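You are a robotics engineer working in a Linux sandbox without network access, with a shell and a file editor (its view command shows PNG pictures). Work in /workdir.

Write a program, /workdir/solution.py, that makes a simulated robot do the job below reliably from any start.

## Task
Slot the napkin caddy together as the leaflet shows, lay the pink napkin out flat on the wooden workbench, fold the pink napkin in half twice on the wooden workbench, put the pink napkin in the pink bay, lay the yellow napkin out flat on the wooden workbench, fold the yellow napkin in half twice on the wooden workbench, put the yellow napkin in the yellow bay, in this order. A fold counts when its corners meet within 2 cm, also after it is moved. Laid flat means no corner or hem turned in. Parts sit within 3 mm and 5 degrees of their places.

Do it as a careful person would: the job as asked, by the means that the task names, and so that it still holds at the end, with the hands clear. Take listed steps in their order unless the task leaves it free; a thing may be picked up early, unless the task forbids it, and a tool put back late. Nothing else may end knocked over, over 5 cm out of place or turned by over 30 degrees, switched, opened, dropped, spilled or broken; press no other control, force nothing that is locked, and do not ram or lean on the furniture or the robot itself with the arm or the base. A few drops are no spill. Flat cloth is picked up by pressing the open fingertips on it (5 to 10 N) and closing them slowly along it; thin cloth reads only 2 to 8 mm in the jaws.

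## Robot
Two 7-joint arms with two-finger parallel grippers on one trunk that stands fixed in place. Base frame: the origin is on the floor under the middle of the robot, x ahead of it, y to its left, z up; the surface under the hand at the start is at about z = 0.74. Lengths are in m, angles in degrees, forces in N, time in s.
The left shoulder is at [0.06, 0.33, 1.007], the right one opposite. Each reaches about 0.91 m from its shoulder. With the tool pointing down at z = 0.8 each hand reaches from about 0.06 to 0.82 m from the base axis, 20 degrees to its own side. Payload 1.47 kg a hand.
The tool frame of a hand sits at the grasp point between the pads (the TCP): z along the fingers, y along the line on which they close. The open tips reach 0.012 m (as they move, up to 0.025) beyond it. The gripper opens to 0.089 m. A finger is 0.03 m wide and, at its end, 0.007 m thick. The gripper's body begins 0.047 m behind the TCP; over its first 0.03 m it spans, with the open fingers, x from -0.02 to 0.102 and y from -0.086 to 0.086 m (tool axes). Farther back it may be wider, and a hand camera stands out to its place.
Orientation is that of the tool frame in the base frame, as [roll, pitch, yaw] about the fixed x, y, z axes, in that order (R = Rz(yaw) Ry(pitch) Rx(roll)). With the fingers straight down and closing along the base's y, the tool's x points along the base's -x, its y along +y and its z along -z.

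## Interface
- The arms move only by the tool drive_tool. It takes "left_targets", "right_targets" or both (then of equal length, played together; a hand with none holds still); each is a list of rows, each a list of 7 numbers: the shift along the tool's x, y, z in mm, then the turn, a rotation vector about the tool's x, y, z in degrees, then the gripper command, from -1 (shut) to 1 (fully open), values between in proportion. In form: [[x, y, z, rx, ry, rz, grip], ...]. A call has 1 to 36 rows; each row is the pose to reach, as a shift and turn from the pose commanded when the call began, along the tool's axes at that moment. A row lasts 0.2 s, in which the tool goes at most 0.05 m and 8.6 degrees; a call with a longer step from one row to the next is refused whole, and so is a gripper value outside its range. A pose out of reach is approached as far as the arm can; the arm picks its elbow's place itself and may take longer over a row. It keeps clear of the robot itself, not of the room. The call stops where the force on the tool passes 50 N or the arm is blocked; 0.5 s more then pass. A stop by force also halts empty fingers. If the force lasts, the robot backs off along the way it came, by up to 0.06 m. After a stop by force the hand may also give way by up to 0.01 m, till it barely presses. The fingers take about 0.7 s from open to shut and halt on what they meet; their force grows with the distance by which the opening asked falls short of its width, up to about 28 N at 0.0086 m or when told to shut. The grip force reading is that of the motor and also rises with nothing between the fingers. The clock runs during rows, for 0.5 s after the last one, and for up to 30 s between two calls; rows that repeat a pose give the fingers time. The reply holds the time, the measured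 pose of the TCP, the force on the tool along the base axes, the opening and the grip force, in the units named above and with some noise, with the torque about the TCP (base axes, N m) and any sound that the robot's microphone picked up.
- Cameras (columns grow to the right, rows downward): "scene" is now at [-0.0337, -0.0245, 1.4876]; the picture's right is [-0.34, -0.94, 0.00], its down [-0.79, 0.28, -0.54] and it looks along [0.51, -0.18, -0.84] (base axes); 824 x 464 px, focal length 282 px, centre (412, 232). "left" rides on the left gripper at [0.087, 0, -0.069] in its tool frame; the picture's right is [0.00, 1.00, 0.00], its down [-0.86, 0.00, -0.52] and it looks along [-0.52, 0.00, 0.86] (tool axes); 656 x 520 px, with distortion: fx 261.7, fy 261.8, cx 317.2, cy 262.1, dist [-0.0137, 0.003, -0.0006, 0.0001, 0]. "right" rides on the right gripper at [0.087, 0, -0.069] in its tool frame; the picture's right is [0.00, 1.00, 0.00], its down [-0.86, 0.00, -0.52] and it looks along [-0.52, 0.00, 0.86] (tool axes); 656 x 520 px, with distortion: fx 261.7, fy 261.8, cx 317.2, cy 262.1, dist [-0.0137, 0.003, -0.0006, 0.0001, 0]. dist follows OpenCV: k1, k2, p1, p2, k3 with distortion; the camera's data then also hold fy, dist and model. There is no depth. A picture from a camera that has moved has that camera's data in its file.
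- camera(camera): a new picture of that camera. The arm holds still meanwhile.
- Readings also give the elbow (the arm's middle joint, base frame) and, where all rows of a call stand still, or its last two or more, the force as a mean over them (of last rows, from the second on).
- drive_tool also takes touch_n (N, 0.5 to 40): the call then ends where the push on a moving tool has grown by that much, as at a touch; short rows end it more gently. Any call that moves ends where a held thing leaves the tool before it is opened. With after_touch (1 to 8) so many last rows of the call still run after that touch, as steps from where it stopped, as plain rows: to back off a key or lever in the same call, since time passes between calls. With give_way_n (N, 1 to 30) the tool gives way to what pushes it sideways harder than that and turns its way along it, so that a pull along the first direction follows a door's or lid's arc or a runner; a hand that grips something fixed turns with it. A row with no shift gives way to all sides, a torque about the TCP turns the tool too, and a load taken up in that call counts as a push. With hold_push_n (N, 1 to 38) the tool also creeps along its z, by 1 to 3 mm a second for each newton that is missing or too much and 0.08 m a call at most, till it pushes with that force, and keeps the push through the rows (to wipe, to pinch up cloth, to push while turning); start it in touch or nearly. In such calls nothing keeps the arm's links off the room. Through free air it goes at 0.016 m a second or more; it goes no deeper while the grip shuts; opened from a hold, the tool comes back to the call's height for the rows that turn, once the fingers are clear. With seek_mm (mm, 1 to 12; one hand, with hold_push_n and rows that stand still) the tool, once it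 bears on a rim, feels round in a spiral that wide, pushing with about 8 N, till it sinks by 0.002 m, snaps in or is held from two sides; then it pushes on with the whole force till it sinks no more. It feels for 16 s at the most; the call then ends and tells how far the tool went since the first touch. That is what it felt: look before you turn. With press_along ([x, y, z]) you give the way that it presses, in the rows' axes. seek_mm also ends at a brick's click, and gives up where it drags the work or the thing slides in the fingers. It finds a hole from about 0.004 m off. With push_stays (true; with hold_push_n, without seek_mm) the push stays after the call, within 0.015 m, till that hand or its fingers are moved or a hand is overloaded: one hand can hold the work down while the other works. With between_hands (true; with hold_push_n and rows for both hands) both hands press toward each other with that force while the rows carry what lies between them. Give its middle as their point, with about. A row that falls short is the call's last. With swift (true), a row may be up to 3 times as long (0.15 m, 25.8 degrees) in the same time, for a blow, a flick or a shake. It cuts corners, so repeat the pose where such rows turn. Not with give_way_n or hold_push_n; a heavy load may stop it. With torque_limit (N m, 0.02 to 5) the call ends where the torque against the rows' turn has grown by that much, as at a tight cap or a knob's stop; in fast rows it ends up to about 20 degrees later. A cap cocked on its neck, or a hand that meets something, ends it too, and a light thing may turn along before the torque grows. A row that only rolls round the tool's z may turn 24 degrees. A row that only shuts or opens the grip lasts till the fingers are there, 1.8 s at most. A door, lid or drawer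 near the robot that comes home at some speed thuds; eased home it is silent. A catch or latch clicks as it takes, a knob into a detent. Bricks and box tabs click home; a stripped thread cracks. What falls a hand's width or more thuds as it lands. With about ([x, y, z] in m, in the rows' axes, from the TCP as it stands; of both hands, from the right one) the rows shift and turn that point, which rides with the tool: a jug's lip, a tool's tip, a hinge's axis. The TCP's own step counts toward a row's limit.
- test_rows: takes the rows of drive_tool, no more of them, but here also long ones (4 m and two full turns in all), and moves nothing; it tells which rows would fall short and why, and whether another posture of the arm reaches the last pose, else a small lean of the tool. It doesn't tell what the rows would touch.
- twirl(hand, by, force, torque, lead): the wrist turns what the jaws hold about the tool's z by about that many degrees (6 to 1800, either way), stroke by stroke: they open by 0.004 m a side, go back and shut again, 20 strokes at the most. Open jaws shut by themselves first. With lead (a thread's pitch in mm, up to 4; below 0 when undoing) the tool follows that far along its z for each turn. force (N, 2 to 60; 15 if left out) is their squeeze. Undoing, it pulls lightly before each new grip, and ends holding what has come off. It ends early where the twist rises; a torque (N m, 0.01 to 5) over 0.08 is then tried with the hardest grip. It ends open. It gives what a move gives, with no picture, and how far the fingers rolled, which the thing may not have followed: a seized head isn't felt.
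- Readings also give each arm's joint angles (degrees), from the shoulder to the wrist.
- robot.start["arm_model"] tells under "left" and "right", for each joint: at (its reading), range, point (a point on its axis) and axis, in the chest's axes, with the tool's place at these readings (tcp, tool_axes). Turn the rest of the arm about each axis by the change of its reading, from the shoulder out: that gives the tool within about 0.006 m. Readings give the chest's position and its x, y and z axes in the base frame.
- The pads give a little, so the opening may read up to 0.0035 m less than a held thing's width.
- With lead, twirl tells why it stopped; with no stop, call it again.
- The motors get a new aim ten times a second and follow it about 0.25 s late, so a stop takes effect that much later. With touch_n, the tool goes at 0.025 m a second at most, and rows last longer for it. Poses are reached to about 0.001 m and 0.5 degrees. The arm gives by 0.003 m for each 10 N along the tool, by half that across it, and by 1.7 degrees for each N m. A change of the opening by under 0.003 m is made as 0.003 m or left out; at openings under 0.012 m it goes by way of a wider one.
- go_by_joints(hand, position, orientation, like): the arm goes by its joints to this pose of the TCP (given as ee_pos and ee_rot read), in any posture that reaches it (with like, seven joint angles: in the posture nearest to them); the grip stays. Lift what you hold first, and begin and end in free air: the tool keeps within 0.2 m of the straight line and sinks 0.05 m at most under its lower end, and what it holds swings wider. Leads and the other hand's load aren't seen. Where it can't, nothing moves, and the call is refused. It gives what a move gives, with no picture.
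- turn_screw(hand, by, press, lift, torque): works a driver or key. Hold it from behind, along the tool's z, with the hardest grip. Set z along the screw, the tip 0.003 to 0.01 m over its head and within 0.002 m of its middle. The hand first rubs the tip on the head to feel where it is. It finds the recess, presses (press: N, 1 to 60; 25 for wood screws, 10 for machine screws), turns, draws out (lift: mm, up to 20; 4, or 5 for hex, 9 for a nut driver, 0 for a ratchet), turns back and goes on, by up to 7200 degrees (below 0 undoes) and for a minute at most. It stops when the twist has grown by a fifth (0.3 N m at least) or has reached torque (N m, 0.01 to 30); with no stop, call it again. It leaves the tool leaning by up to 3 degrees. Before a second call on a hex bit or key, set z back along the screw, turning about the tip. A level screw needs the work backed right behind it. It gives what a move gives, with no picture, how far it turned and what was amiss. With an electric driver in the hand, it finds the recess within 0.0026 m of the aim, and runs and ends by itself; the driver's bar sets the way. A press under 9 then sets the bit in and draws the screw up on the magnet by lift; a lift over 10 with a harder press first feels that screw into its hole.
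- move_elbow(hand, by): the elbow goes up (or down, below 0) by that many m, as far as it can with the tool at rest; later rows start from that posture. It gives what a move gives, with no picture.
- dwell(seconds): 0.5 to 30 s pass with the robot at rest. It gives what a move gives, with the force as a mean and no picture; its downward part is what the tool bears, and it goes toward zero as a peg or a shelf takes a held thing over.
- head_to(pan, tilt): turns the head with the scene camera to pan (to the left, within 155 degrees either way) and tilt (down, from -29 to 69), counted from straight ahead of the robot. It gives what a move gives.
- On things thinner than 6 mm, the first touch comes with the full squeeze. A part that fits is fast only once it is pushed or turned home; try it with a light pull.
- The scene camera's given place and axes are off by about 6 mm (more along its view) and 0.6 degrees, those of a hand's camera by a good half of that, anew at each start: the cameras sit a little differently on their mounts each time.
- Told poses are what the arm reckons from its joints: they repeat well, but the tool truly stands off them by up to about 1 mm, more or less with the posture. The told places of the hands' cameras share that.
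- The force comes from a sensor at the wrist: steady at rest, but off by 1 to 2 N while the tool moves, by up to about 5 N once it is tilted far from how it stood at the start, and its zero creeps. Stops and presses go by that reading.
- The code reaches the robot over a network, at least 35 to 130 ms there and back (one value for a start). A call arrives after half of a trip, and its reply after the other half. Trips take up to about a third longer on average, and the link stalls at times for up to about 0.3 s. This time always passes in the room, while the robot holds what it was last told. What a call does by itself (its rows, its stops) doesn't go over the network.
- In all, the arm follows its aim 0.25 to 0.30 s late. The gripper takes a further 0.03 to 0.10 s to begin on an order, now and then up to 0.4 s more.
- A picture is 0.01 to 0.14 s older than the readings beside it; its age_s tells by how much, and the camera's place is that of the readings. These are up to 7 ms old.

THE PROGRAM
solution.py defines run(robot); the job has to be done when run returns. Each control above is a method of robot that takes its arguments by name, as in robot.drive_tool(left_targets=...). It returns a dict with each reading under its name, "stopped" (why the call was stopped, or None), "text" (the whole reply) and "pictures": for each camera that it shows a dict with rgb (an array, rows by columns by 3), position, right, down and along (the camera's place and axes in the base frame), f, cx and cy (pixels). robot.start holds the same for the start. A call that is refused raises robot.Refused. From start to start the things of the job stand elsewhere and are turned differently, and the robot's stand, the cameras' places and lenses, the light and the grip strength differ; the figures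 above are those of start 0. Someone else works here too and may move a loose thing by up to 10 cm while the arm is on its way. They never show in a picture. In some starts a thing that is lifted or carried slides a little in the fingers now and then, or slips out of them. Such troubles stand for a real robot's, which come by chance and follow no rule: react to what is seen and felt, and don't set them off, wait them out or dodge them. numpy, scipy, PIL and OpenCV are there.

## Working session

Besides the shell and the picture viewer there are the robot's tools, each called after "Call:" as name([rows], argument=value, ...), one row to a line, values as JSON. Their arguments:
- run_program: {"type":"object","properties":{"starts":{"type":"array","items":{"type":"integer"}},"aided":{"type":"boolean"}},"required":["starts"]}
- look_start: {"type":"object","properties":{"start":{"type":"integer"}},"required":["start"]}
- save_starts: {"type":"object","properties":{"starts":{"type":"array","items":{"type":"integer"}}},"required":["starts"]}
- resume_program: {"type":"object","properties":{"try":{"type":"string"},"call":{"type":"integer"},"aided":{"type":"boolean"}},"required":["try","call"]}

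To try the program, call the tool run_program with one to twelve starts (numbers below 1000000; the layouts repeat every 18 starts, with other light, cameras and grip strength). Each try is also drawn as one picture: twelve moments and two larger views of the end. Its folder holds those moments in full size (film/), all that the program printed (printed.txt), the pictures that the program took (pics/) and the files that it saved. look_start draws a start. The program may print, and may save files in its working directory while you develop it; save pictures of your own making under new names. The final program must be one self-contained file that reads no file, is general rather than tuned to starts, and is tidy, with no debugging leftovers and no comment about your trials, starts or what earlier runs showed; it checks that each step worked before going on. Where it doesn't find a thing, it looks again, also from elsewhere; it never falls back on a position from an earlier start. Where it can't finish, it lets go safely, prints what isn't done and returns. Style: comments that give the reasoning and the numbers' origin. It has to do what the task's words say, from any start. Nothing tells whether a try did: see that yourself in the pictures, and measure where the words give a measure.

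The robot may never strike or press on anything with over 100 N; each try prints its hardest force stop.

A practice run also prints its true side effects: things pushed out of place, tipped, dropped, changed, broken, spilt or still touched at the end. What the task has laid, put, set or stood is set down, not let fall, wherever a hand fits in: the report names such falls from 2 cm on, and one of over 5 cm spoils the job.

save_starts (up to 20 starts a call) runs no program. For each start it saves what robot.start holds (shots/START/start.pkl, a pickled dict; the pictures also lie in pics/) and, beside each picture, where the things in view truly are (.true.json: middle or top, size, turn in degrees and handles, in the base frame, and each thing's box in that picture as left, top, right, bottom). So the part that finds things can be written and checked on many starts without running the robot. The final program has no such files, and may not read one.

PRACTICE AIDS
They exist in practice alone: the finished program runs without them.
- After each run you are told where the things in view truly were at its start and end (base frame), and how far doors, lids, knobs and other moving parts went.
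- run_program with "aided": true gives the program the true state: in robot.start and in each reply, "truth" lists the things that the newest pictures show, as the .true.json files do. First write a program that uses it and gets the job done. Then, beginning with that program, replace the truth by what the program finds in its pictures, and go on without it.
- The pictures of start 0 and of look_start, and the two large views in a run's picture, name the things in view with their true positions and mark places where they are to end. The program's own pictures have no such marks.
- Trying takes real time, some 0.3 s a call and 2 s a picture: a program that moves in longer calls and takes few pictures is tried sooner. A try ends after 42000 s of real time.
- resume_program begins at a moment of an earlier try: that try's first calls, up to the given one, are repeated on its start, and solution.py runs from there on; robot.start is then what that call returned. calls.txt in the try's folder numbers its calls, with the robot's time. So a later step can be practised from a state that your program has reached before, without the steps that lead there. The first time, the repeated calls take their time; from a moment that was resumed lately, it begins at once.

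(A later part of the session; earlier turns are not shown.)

```bash
cd /workdir/dev; wc -l p*.py dbg.py exp12.py; cat p1_core.py
```

```text
   172 p1_core.py
   128 p2_camera.py
    86 p3_hands.py
   174 p4_shapes.py
   357 p5_assembly.py
   188 p6_outline.py
   286 p7_cloth.py
   439 p7_flatten.py
   254 p8_fold.py
    39 p9_run.py
    45 dbg.py
     1 exp12.py
  2169 total
import itertools

import cv2
import numpy as np
from scipy import ndimage
from scipy.optimize import least_squares
from scipy.spatial import cKDTree
from scipy.spatial.transform import Rotation

HANDS = ("left", "right")
SHOULDER = {"left": np.array([0.06, 0.33]), "right": np.array([0.06, -0.33])}
FULL_GAP = 0.089                            # the gripper's widest opening
TIP_REACH = 0.025                           # beyond the TCP, at all openings up to 0.04
CAMERA_IN_TOOL = np.array([0.087, 0.0, -0.069])
FINGERS_DOWN = np.diag([-1.0, 1.0, -1.0])   # tool axes at yaw 0: the camera is on the robot's side
KEEP = np.nan                               # in a pose: leave this number as it is


class Failed(Exception):
    """A step that could not be done; the message says which."""


def unit(v):
    return np.asarray(v, float) / max(np.linalg.norm(v), 1e-12)


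def heading(v):
    return np.degrees(np.arctan2(v[1], v[0]))


def direction(degrees):
    return np.array([np.cos(np.radians(degrees)), np.sin(np.radians(degrees))])


def wrap(degrees, period=360.0):
    return (degrees + period / 2) % period - period / 2


def turn_z(degrees):
    return Rotation.from_euler("z", degrees, degrees=True).as_matrix()


def pose(xy=(KEEP, KEEP), z=KEEP, yaw=KEEP, pitch=KEEP, roll=KEEP, gap=KEEP):
    """A hand's pose as 7 numbers. Yaw is not wrapped, so that it also tells the wrist's winding;
    pitch leans the fingers to the camera's side, roll along the closing line; gap 0 is shut."""
    return np.array([xy[0], xy[1], z, yaw, pitch, roll, gap], float)


def tool_axes(q):
    return Rotation.from_euler("ZYX", [q[3], q[4], -q[5]], degrees=True).as_matrix() @ FINGERS_DOWN


def wrist_middle(hand, xy):
    """The yaw at which the last joint is in the middle of its range: camera away from the shoulder."""
    return heading(np.asarray(xy[:2]) - SHOULDER[hand]) + (180.0 if hand == "left" else -180.0)


class Arms:
    """Moves the hands through poses in the base frame and keeps the newest readings."""

    def __init__(self, robot):
        self.robot = robot
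        self.reading = robot.start if "left_ee_pos" in robot.start else robot.dwell(seconds=0.5)
        self.gap = {h: self.opening(h) * (self.opening(h) > 0.012) for h in HANDS}
        self.aim = {h: self.at(h) for h in HANDS}

    def opening(self, hand):
        return self.reading[hand + "_opening"]

    def force(self, hand):
        return np.array(self.reading.get(hand + "_mean force", self.reading[hand + "_contact_force"]))

    def torque(self, hand):
        return np.array(self.reading[hand + "_ft_torque"])

    def axes(self, hand):
        return Rotation.from_euler("xyz", self.reading[hand + "_ee_rot"], degrees=True).as_matrix()

    def at(self, hand):
        """The measured pose, with the yaw unwrapped by the last joint's angle."""
        place = np.array(self.reading[hand + "_ee_pos"])
        yaw, pitch, roll = Rotation.from_matrix(self.axes(hand) @ FINGERS_DOWN).as_euler("ZYX", degrees=True)
        wrist = self.reading[hand + "_joint angles"][6]
        near = wrist_middle(hand, place) + (wrist if hand == "left" else -wrist)
        return pose(place, place[2], near + wrap(yaw - near), pitch, -roll, self.gap[hand])

    def arrived(self, hand, planned=None):
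        """Keeps track of the commanded pose, from which rows count. The tool lands up to 0.5 mm and
        0.25 degrees beside it, anew each time, so the readings only correct it by a third."""
        self.aim[hand] = self.at(hand)
        if planned is not None:
            off = self.aim[hand] - planned
            if np.abs(off[:3]).max() < 0.0015 and np.abs(off[3:6]).max() < 0.7:
                self.aim[hand] = planned + off / 3

    def rows(self, hand, poses):
        origin, axes = self.aim[hand][:3], tool_axes(self.aim[hand])
        return [[*(axes.T @ (q[:3] - origin) * 1000),
                 *Rotation.from_matrix(axes.T @ tool_axes(q)).as_rotvec(degrees=True),
                 float(np.clip(2 * q[6] / FULL_GAP - 1, -1, 1))] for q in poses]

    def sample(self, paths, step, turn):
        """Cuts the hands' paths into rows that are played together. The gap changes at the
        start of a leg, since in-between openings under 12 mm make the fingers open again."""
        last = {h: self.aim[h] for h in paths}
        samples = {h: [] for h in paths}
        for leg in zip(*paths.values()):
            goal = {h: np.where(np.isnan(q), last[h], q) for h, q in zip(paths, leg)}
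            change = [goal[h] - last[h] for h in paths]
            count = max(max(np.linalg.norm(d[:3]) / step, np.linalg.norm(d[3:6]) / turn) for d in change)
            count = max(1, int(np.ceil(count - 1e-6)))
            for h in paths:
                part = np.linspace(last[h], goal[h], count + 1)[1:]
                part[:, 6] = goal[h][6]
                samples[h].extend(part)
            last = goal
        return samples

    def move(self, paths, step=0.04, turn=7.0, again=True, **options):
        """Plays {hand: [poses]}; step and turn are per row of 0.2 s. Returns why it stopped, or None."""
        samples = self.sample(paths, step, turn)
        total = len(next(iter(samples.values())))
        # A call has 36 rows, and its rotation vectors are only safe up to half a turn.
        chunk = 36 if turn <= 8 else 7
        for first in range(0, total, chunk):
            part = {h: samples[h][first:first + chunk] for h in paths}
            self.reading = self.robot.drive_tool(**{h + "_targets": self.rows(h, part[h]) for h in paths}, **options)
            for h in paths:
                self.gap[h] = part[h][-1][6]
                self.arrived(h, None if self.reading["stopped"] else part[h][-1])
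            if self.reading["stopped"]:
                return self.reading["stopped"]
        # After a press the commanded pose lies some mm inside the work, so the next move falls short once.
        ends = {h: [samples[h][-1]] for h in paths}
        if again and not options and any(np.linalg.norm(self.aim[h][:3] - ends[h][0][:3]) > 0.003 for h in paths):
            return self.move(ends, again=False)
        return None

    def go(self, hand, *poses, **options):
        return self.move({hand: poses}, **options)

    def shift(self, hand, by, **options):
        goal = self.aim[hand].copy()
        goal[:3] += by
        return self.go(hand, goal, **options)

    def still(self, gaps, **options):
        """Rows that stand still and only set the gaps: {hand: [gap, ...]}."""
        rows = {h + "_targets": [[0] * 6 + [float(np.clip(2 * g / FULL_GAP - 1, -1, 1))] for g in gaps[h]] for h in gaps}
        self.reading = self.robot.drive_tool(**rows, **options)
        for h in gaps:
            self.gap[h] = self.aim[h][6] = gaps[h][-1]
            self.arrived(h, None if options else self.aim[h])
        return self.reading["stopped"]

    def swing(self, hand, goal):
        """To a pose by the joints, elbow straight up. Rows alone let the elbow wander, and near the
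        shoulder that can leave the first joint at its end."""
        mirror = 1 if hand == "right" else -1
        like = [mirror * heading(goal[:2] - SHOULDER[hand]), 20, 0, 100, 0, 70, mirror * (wrist_middle(hand, goal) - goal[3])]
        turn = Rotation.from_matrix(tool_axes(goal)).as_euler("xyz", degrees=True)
        try:
            self.reading = self.robot.go_by_joints(hand=hand, position=goal[:3].tolist(), orientation=turn.tolist(), like=like)
            self.arrived(hand, np.append(goal[:6], self.gap[hand]))
        except self.robot.Refused:
            self.go(hand, goal)

    def rest(self, seconds=0.5):
        self.reading = self.robot.dwell(seconds=seconds)

    def picture(self, camera):
        return self.robot.camera(camera=camera)["pictures"][camera]
```

```bash
cd /workdir/dev; cat p7_flatten.py
```

```text
CLOTH_Z = BENCH + 0.002
PRESSED_Z = BENCH + TIP_REACH + 0.001       # the TCP while the fingertips stand on the cloth
PINCH_GAP = 0.03            # narrower jaws slip off the hem instead of buckling it
LIP = 0.0127                # a pinch leaves the hem creased this far in
HOLDS = 0.0007              # empty jaws read under 0.3 mm, one layer of cloth 1.7 mm


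class Spoilt(Failed):
    """A step went wrong in a way that laying the napkin out anew can mend."""


def tip_reach(gap):
    """How far the fingertips stand out beyond the TCP, measured by touching the bench."""
    return np.interp(gap, (0, 0.02, 0.04, 0.06, FULL_GAP), (0.0247, 0.0257, 0.0242, 0.0214, 0.0122))


def tip_pose(xy, z, yaw, pitch=0.0, roll=0.0, gap=0.0):
    """The pose that brings the point between the fingertips, not the TCP, to a place."""
    q = pose(xy, z, yaw, pitch, roll, gap)
    q[:3] -= TIP_REACH * tool_axes(q)[:, 2]
    return q


def lean_toward(way, yaw, degrees):
    """The roll that points the fingers a little along a level way that runs with the closing line."""
    return degrees * np.sign(direction(yaw - 90) @ way)


def off_caddy(worker, places, half=(0.19, 0.1)):
    return (np.abs((places - worker.caddy.xy) @ worker.caddy.axes[:2, :2]) > half).any(-1)


def workable(worker, hand, q):
    """In reach, with the fingers beside the caddy. The gripper's body, which spans 0.102 to the camera's
    side and begins 0.07 above the tips, clears the sides, but not the end boards' arches or the divider."""
    turn = turn_z(q[3])[:2, :2].T
    fingers = q[:2] + box(0, 0, 0.02, 0.03) @ turn
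    body = q[:2] + np.mgrid[-0.115:0.04:0.015, -0.06:0.07:0.015].reshape(2, -1).T @ turn
    clear = off_caddy(worker, fingers).all() and all(off_caddy(worker, body, half).all() for half in ((0.18, 0.065), (0.015, 0.1)))
    camera = q[:2] - CAMERA_IN_TOOL[0] * direction(q[3])
    crossed = np.linalg.norm([q[:2], camera] - SHOULDER[other(hand)], axis=1).min() < 0.175      # the robot would keep it off
    return reachable(hand, q, -0.01) and not crossed and (q[2] > 0.87 or clear)


class Space:
    """A stretch of bare bench: the x of the bench's near edge and of the stretch's far end,
    the y of its middle and of the bench's left edge."""

    def __init__(self, near, end, y, left):
        self.near, self.end, self.y, self.left = near, end, y, left
        self.other_napkin = np.inf          # the x at which it begins
        # A hem that is let go ends up to 0.035 beyond the jaws.
        self.release = min(near + NAPKIN - 0.015, end - 0.04)
        self.middle = np.array([self.release + 0.035 - NAPKIN / 2, y])

    def on_bench(self, place, margin):
        return place[0] > self.near + margin and place[1] < self.left - margin


def abreast(middle, z, width, yaws, turn=0.0):
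    """Both hands side by side, the left one on the left; turned as a pair by an angle."""
    return {h: pose(middle + side * width / 2 * direction(90 + turn), z, yaws[h] + turn, 0, 0, 0) for h, side in zip(HANDS, (1, -1))}


CAMERAS_OUTWARD = {"left": 270.0, "right": -270.0}


def survey(worker):
    """Finds the bench's edges and the deepest stretch in front of the trays that both hands can work on."""
    for shift in (0, 0.1, -0.1):
        find_caddy(worker)
        xy = np.array([0.4, worker.caddy.xy[1] + 0.36])
        top = TopView(worker.look("left", xy + [0, shift], 0.5, 180), xy + [0, shift], np.array([0.3, 0.48]), BENCH, 0.002)
        near, left = bench_edge(top, np.array([-1, 0])), bench_edge(top, np.array([0, 1]))
        log('EDGES', near, left)
        if near is None or left is None:
            continue
        near, left = near[0][0], left[0][1]
        xs, ys = top.grid[..., 0], top.grid[..., 1]
        floors = ndimage.binary_opening(colour_masks(top.rgb, top.wood)["grey"] & top.seen, iterations=3)
        floors &= (xs > near + 0.02) & (ys < left - 0.02)
        blocked = ndimage.binary_dilation(floors, iterations=7) | ~off_caddy(worker, top.grid)    # rims and what they hide
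        options = []
        for y in np.arange(xy[1] - 0.04, left - NAPKIN / 2 - 0.02, 0.01):
            space = Space(near, xs[blocked & (np.abs(ys - y) < NAPKIN / 2 + 0.015)].min(initial=near + 0.35), y, left)
            stages = [abreast(np.array([x, y]), z, 0.22, CAMERAS_OUTWARD)
                      for x, z in ((near - 0.03, 0.93), (near + 0.035, PRESSED_Z), (near + NAPKIN, PRESSED_Z))]
            if space.end > near + NAPKIN - 0.005 and all(workable(worker, h, stage[h]) for stage in stages for h in HANDS):
                options.append((min(space.end, near + 0.3) - 0.05 * abs(y - xy[1]), len(options), space))
        if options:
            log('SPACE', vars(max(options)[2]))
            return max(options)[2]
    raise Failed("no room was found on the bench to spread a napkin")


def napkin_in(worker, view, colour, space, centre, half, cell=0.001, least=0.005):
    def allowed(top):           # the bays have the napkins' colours, and so has the leaflet, which stands 0.56 back
        return off_caddy(worker, top.grid) & (top.grid[..., 0] < space.near + 0.55)
    return napkin_outline(view, colour, centre, half, CLOTH_Z, allowed, cell, least)


def napkin_places(worker, colour, space):
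    """Where a napkin may be: where it was left, else as the head sees it, else as the hands see it from high up."""
    if colour in worker.last_seen:
        yield worker.last_seen[colour]
    worker.park(*HANDS)
    lookouts = (("left", (0.4, space.left - 0.2)), ("left", (0.65, space.left - 0.2)), ("right", (0.45, -0.25)))
    for view in itertools.chain([worker.view("scene")], (worker.look(h, xy, 0.5, wound(h, xy, 180)) for h, xy in lookouts)):
        outline = napkin_in(worker, view, colour, space, BENCH_MIDDLE, BENCH_HALF + [0.05, 0.1], 0.003)
        if outline is not None:
            yield outline.middle


def see_napkin(worker, colour, space, height=0.4):
    """A napkin's whole outline, from straight above."""
    for xy in napkin_places(worker, colour, space):
        for extra in (0, 0.04, 0.1):
            hand = "left" if xy[1] > -0.25 else "right"
            outline = napkin_in(worker, worker.look(hand, xy, height + extra, wound(hand, xy, 180)), colour, space, xy, 0.3)
            if outline is None:
                break
            xy = worker.last_seen[colour] = outline.middle
            if outline.whole:
                state(colour, 'seen area %.3f' % (outline.area / NAPKIN ** 2))
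                return outline
    raise Failed("the " + colour + " napkin was not found on the bench")


def slide(worker, hand, start, to, by=0.0):
    """Presses on the cloth and takes it along, also turning: it slips on the bench long before it does under the tips."""
    worker.park(other(hand))
    worker.travel({hand: pose(start, 0.81, *start[3:])})
    worker.go(hand, pose(z=BENCH + 0.005 + tip_reach(start[6])), step=0.02)
    worker.go(hand, pose(), pose(), pose(), pose(to, yaw=start[3] + by), hold_push_n=4, step=0.03, turn=6)
    worker.go(hand, pose(z=0.86))


def drag(worker, space, outline, way, by):
    """Slides a crumpled napkin by a shift, with the shut fingertips on its farthest part along a way."""
    inner = outline.top.grid[ndimage.binary_erosion(outline.mask, iterations=14)]
    for place in inner[np.argsort(-inner @ way)][::200]:
        goal = np.clip(place + by, [space.near + 0.03, -np.inf], [np.inf, space.left - 0.03])
        for hand in sorted(HANDS, key=lambda h: np.linalg.norm(SHOULDER[h] - place)):
            start = pose(place, PRESSED_Z, wound(hand, place, 180, 180), 0, 0, 0)
            if space.on_bench(place, 0.02) and workable(worker, hand, start) and workable(worker, hand, pose(goal, *start[2:])):
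                log('DRAG', hand, place, by)
                slide(worker, hand, start, goal)
                return outline.middle + goal - place
    raise Failed("no hand reaches a napkin")


def clear_space(worker, colour, later, space):
    """Parts two napkins that touch, since a pinch would take both, and slides the one whose turn is
    still to come behind the stretch where the other will be spread."""
    for _ in range(6):
        behind = see_napkin(worker, later, space)
        front = behind.points[:, 0].min()
        if behind.touches(napkin_in(worker, behind.top.view, colour, space, behind.middle, 0.3, least=0.001)):
            outline = see_napkin(worker, colour, space)
            way = unit(unit(outline.middle - behind.middle) + 3 * (space.middle - outline.middle))
            worker.last_seen[colour] = drag(worker, space, outline, way, 0.07 * way)
        elif front < space.release + 0.04:
            worker.last_seen[later] = drag(worker, space, behind, np.array([-1, 0]), np.array([space.release + 0.075 - front, 0]))
        else:
            return


def see_alone(worker, colour, later, space):
    """A napkin's outline, with the other one out of its way."""
    for cleared in (False, True):
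        outline = see_napkin(worker, colour, space)
        behind = later and napkin_in(worker, outline.top.view, later, space, outline.middle, 0.3, least=0.001)
        space.other_napkin = behind.points[:, 0].min() if behind else np.inf
        if cleared or not (outline.touches(behind, 0.006) or space.other_napkin < space.release + 0.03):
            return outline
        clear_space(worker, colour, later, space)


def pinch(worker, spots, span=PINCH_GAP, floor=BENCH):
    """Each hand takes a loop of cloth at its {hand: (place on the edge, outward normal, yaw)}. The outer
    finger starts beside the cloth and sweeps in while the inner one stays, so that nothing is dragged.
    The hand leans so that the outer tip is the lower one; level, it may skim over the hem. The jaws
    close in small steps, since the push is not kept up while they move."""
    empty = sorted(spots, key=lambda h: h in worker.parked)
    for wide, lean, push in ((span, 2, 10), (span + 0.012, 0, 12)):
        starts = {}
        for h in empty:
            place, out, yaw = spots[h]
            starts[h] = tip_pose(place - (wide / 2 - 0.002) * out, floor + 0.035, yaw, 0, lean_toward(-out, yaw, lean), wide)
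        worker.travel(starts)
        worker.move({h: [pose(z=floor + 0.003 + tip_reach(wide))] for h in empty}, step=0.02)
        gaps = [wide, wide, *np.linspace(wide, 0.013, 6)[1:], 0, 0]
        worker.move({h: [pose(starts[h][:2] - (wide - g) / 2 * spots[h][1], gap=g) for g in gaps] for h in empty}, hold_push_n=push)
        worker.move({h: [pose(z=floor + 0.045, roll=0), pose()] for h in empty})
        log('PINCH', lean, [worker.opening(h) for h in spots])
        empty = [h for h in empty if worker.opening(h) < HOLDS]
        if not empty:
            return True
    return False


def holding(worker, hands):
    return all(worker.opening(h) > HOLDS for h in hands)


def let_go(worker, hands):
    worker.still({h: [0.045] for h in hands})
    worker.move({h: [pose(z=max(worker.aim[h][2], 0.88))] for h in hands})


def corner_score(corner, leg=None):
    """1 for a right angle whose legs run as hems do, at 45 degrees to the dots; less for other bends."""
    sharp = np.clip((135 - corner["angle"]) / 35, 0, 1)
    hems = np.exp(-(np.array(corner["skew"]) / 16) ** 2)
    return sharp * (0.2 + 0.4 * (hems.mean() if leg is None else hems[leg]) + 0.4 * hems.prod() * (corner["angle"] > 65))


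def lay_by_corner(worker, colour, space, outline, inset, chance):
    """Hangs the napkin by its likeliest corner, so that it falls open, and draws it out along the bench."""
    options = []
    for corner, hand, flip in itertools.product(outline.corners(), HANDS, (90, -90)):
        yaw = wound(hand, corner["tip"], heading(corner["out"]) + flip)
        turn = wrap(-90 - heading(corner["out"]))
        end = pose(space.middle + [0.01, -0.13], 0.785, yaw + turn, 0, 0, 0)
        begin = pose(end[:2] + [0, 0.4], 1.12, yaw + turn, 0, 0, 0)     # the diagonal is 0.36 long
        poses = pose(corner["tip"], PRESSED_Z, yaw, 0, 0, 0), begin, end
        if space.on_bench(corner["tip"], 0.008) and all(workable(worker, hand, q) for q in poses):
            score = corner_score(corner) + 4 * np.linalg.norm(corner["tip"] - outline.middle) - abs(turn) / 500
            options.append((score + 2 * chance(), len(options), hand, corner, yaw, begin, end))
    if not options:
        way = space.middle - outline.middle
        worker.last_seen[colour] = drag(worker, space, outline, way, way + np.clip([chance(), chance()], -0.03, 0.03))
        return
    _, _, hand, corner, yaw, begin, end = max(options)
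    log('ONE', inset, hand, corner['tip'], corner['angle'], corner['skew'], yaw, end[3] - yaw)
    worker.park(other(hand))
    if pinch(worker, {hand: (corner["tip"] - inset * corner["out"], corner["out"], yaw)}, 0.036):
        def on_way(share, z):
            return pose(begin[:2] + share * (end[:2] - begin[:2]), z)
        worker.go(hand, pose(outline.middle, 0.97), pose(z=1.12), begin, step=0.045)
        worker.go(hand, on_way(0.3, 1.06), on_way(0.55, 0.96), on_way(0.8, 0.85), end, step=0.04)
        worker.last_seen[colour] = space.middle
    let_go(worker, [hand])


def spot_beside(outline, index, way, inset):
    """The first place along the edge from a corner where the inner finger would stand on the cloth."""
    for along in range(16, 70, 3):
        place, normal = outline.hem(index + way * along, 11)
        place = place - inset * normal
        finger = place - (PINCH_GAP + 0.001) * normal + np.linspace(-0.012, 0.012, 7)[:, None] * [-normal[1], normal[0]]
        if outline.top.sample(outline.mask, finger).mean() > 0.7:
            break
    return place, normal


def hands_apart(poses):
    """True if neither the grippers with their cameras nor a gripper and the other arm come too close."""
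    share = np.linspace(0, 1, 12)[:, None]
    body = {h: q[:2] - 0.087 * share * direction(q[3]) for h, q in poses.items()}
    arm = {h: SHOULDER[h] + share * (q[:2] - SHOULDER[h]) for h, q in poses.items()}
    return all(cKDTree(body[h]).query(body[other(h)])[0].min() > 0.1 and cKDTree(arm[h]).query(poses[other(h)][:2])[0] > 0.125
               for h in HANDS)


def lane(space, width):
    """The y along which two hands lay a napkin. The left one has no room to spare toward its shoulder."""
    return space.y - max(width - 0.22, 0) / 2


class Pair:
    """A way for both hands to take two places of the outline and to bring them abreast."""

    def __init__(self, ends, flips):
        self.turn, self.width = wrap(heading(ends[0][0] - ends[1][0]) - 90), np.linalg.norm(ends[0][0] - ends[1][0])
        self.spots = {h: (*end, wound(h, end[0], heading(end[1]) + flip)) for h, end, flip in zip(HANDS, ends, flips)}
        self.yaws = {h: spot[2] - self.turn - wrap(spot[2] - self.turn - 90, 180) for h, spot in self.spots.items()}
        self.turns_over = (ends[0][1] + ends[1][1]) @ direction(self.turn) < 0
        cameras_inward = (wrap(self.yaws["left"]) > 0) + (wrap(self.yaws["right"]) < 0)
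        self.cost = abs(self.turn) / 300 + 0.1 * cameras_inward

    def possible(self, worker, space):
        y = lane(space, self.width)
        stages = [{h: pose(place, PRESSED_Z, yaw, 0, 0, 0) for h, (place, _, yaw) in self.spots.items()},
                  abreast(np.array([space.near - 0.03, y]), 0.93, self.width, self.yaws),
                  abreast(np.array([space.release, y]), 0.79, self.width, self.yaws)]
        return abs(self.turn) < 125 and all(hands_apart(s) and all(workable(worker, h, s[h]) for h in HANDS) for s in stages)


def likely_hems(outline):
    """Stretches of the outline as (first index, last index, score): 2.6 for a whole hem between two corners."""
    corners = outline.corners()
    for a, b in itertools.permutations(corners, 2):
        length = np.linalg.norm(a["tip"] - b["tip"])
        yield a["index"], b["index"], corner_score(a, 1) + corner_score(b, 0) + 0.6 * np.exp(-((length - 0.245) / 0.02) ** 2)
    for corner in corners:          # the hem's other corner may be hidden
        yield corner["index"], corner["index"] + 225, corner_score(corner, 1)
        yield corner["index"] - 225, corner["index"], corner_score(corner, 0)


def best_pair(worker, outline, space, inset, may_finish, chance):
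    """The stretch of outline that is most like a hem: its score and the Pair that takes it. Pinches leave
    ridges. Only the last lay should turn the napkin over, which makes all of them hollows; these later
    point into the folds instead of holding the corners apart. A doubled napkin is turned over
    each time, so that its open side gets its turn."""
    options = []
    for first, last, score in likely_hems(outline):
        length = np.linalg.norm(outline.run(first, first + 1) - outline.run(last, last + 1))
        way_round = 0.001 * ((last - first) % len(outline.points))
        ends = spot_beside(outline, first, 1, inset), spot_beside(outline, last, -1, inset)
        if not 0.15 < length < 0.32 or way_round > 1.3 * length or not all(space.on_bench(p + 0.006 * n, 0.003) for p, n in ends):
            continue
        score -= way_round / length - 1
        luck = chance()
        for order, flips in itertools.product((ends, ends[::-1]), itertools.product((90, -90), repeat=2)):
            pair = Pair(order, flips)
            if pair.possible(worker, space):
                liking = pair.turns_over * (0.6 if inset or (may_finish and score > 2.1) else -0.5)
                # A hem that is nearly in place is taken as it lies: turned, it would bring new creases to the far side.
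                cost = pair.cost + (score > 2.1) * abs(pair.turn) / 200
                options.append((score + liking - cost + luck, len(options), score, pair))
    return max(options)[2:] if options else (0, None)


def lay_by_pair(worker, colour, space, outline, pair):
    """Hangs the napkin between both hands in front of the bench and draws it in over the edge, which
    sweeps the lower hem out. Lowered onto the bench instead, that hem would roll under.
    Returns whether both hands kept their hold."""
    def follow(stages, **options):
        worker.move({h: [stage[h] for stage in stages] for h in HANDS}, **options)

    log('TWO', 'FLIP' if pair.turns_over else 'STRAIGHT', pair.spots, pair.yaws, pair.turn)
    if pinch(worker, pair.spots):
        left, right = (worker.aim[h][:2] for h in HANDS)
        width, yaws, turn = np.linalg.norm(left - right) - 0.004, pair.yaws, pair.turn
        over = np.array([space.near + 0.1, lane(space, width)])
        follow([abreast(((left + right) / 2 + outline.middle) / 2, 0.88, width, yaws, turn)]
               + [abreast(outline.middle + t * (over - outline.middle), 1.05, width, yaws, turn * (1 - t))
                  for t in np.linspace(0, 1, int(abs(turn) / 15) + 2)], step=0.045)
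        # Taut at 2 N, then 5 mm of slack.
        follow([abreast(over, 1.05, max(width, 0.26), yaws)], step=0.004, touch_n=2)
        width = worker.at("left")[1] - worker.at("right")[1] - 0.005
        log('WIDTH', width, [worker.opening(h) for h in HANDS])
        front = space.near - 0.03 if holding(worker, HANDS) else space.near + 0.03
        path = ((front, 1.05), (front, 1.05), (front, 0.93), (space.near + 0.03, 0.86), (space.near + 0.12, 0.80), (space.release, 0.79))
        follow([abreast(np.array([x, lane(space, width)]), z, width, yaws) for x, z in path], step=0.03)
        worker.last_seen[colour] = space.middle
    held = holding(worker, HANDS)
    let_go(worker, HANDS)
    return held


def iron(worker, place, out, layers=1):
    """Strokes the hem at a place outward: one fingertip holds the cloth 44 mm inside it, and the other,
    which bears less, pushes over what stands up."""
    inner = place - 0.044 * out
    # Reaching across gets the arms in each other's way, but close to its shoulder the left one folds up tight and may stick.
    hands = HANDS[::-1] if np.linalg.norm(place - SHOULDER["left"]) < 0.2 else HANDS if place[1] < 0.1 else ["left"]
    for hand in hands:
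        yaws = sorted((wound(hand, inner, heading(out) + side) for side in (90, -90)), key=lambda y: abs(y - worker.aim[hand][3]))
        for yaw in yaws:
            start = tip_pose(inner, 0.78, yaw, 0, lean_toward(out, yaw, 1.5))
            stroke = [pose(start[:2] + gap / 2 * out, BENCH + 0.001 + 0.002 * layers + tip_reach(gap), *start[3:6], gap)
                      for gap in (0, 0, 0, *np.linspace(0.013, 0.06, 6))]
            if workable(worker, hand, stroke[0]) and workable(worker, hand, stroke[-1]):
                worker.park(other(hand))
                worker.travel({hand: start})
                worker.go(hand, stroke[0], step=0.02)
                worker.go(hand, *stroke[1:], hold_push_n=4)
                worker.go(hand, pose(z=TRAVEL_Z))
                log('IRON', hand, place, out)
                return
    log('NOIRON', place, out)


def strokes(square, again):
    """Where to iron, as (place on the cloth, way outward). At first both ways at each corner, where the jaws
    have left creases; if that was not enough, wherever the napkin is still short."""
    axes = square.ahead, square.left
    if again:
        lines = [(axis, aside) for axis in (0, 1) for aside in (-0.11, -0.055, 0, 0.055, 0.11) if square.span(axis, aside) < NAPKIN - 0.006]
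    else:
        lines = itertools.product((0, 1), (-0.11, 0.11))
    return [(square.middle + aside * axes[1 - axis], way * axes[axis]) for axis, aside in lines for way in (-1, 1)]


def smooth_out(worker, colour, space, outline, far_hem):
    """Irons a napkin that lies open. Returns its Rectangle if it then is a full square whose far corners
    are at least so far apart, else None."""
    square = Rectangle(outline, 0)
    for again in (False, True):
        if not square.fits(NAPKIN, 0.03, 0.01, 0.03):
            break
        # The fingers need 0.033 beyond the far hem's crease, and both hands work best square to the robot.
        crowded = square.middle[0] + square.size[0] / 2 - again * LIP + 0.033 - min(space.end, space.other_napkin)
        if crowded > 0.004 or abs(square.yaw) > 8:
            start = pose(square.middle, 0, wound("left", square.middle, square.yaw, 180), 0, 0, FULL_GAP)
            slide(worker, "left", start, square.middle - [max(crowded, 0), 0], -square.yaw)
            outline = see_napkin(worker, colour, space)
            square = Rectangle(outline, 0)
        for start, out in strokes(square, again):
            iron(worker, outline.leaves(start, out), out)
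        outline = see_napkin(worker, colour, space)
        square = Rectangle(outline, 0)
        # A hem or corner that is turned in takes a whole lip's width, 12 mm, off the outline.
        if square.fits(NAPKIN, 0.008, 0.006, 0.008):
            return square if np.linalg.norm(square.tips[0] - square.tips[1]) > far_hem else None
    return None


def lay_flat(worker, colour, later, space, doubled, dice):
    """Lays the napkin out again and again, each time by the best corners that show, till it is a full
    square. Returns its Rectangle; the far hem is then left with a low lip that points outward."""
    laid, by_corner, stuck, area = None, False, int(doubled), 0
    for attempt in range(20):
        outline = see_alone(worker, colour, later, space)
        turned_over = laid is not None and laid.turns_over
        if turned_over and not stuck and Rectangle(outline, 0).fits(NAPKIN, 0.03, 0.01, 0.03):
            # A far corner that is tucked under hardly dents the outline, but shortens its hem by 7 mm or more.
            square = smooth_out(worker, colour, space, outline, NAPKIN - (0.007 if attempt < 10 else 0.011))
            if square:
                return square
            outline = see_alone(worker, colour, later, space)
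        # A napkin that stays small is doubled along the edge taken. A pinch inside the edge gets the top layer alone.
        before, area = area, outline.area / NAPKIN ** 2
        stuck = 0 if area > 0.7 or by_corner or (laid and area > before + 0.05) else stuck + bool(laid)
        inset = 0.015 * bool(stuck)

        def chance():               # grows, so that a grip that keeps failing is not chosen for ever
            return dice.normal(0, 0.04 + 0.015 * attempt)
        score, pair = best_pair(worker, outline, space, inset, not turned_over, chance)
        log('PAIR', score, stuck)
        by_corner = pair is None or stuck > 2 or score < (0.3 if by_corner else 2.0 if area < 0.42 else 0.9)
        if by_corner:
            lay_by_corner(worker, colour, space, outline, inset, chance)
        laid = pair if not by_corner and lay_by_pair(worker, colour, space, outline, pair) else None
    raise Failed("the " + colour + " napkin could not be laid flat")
```

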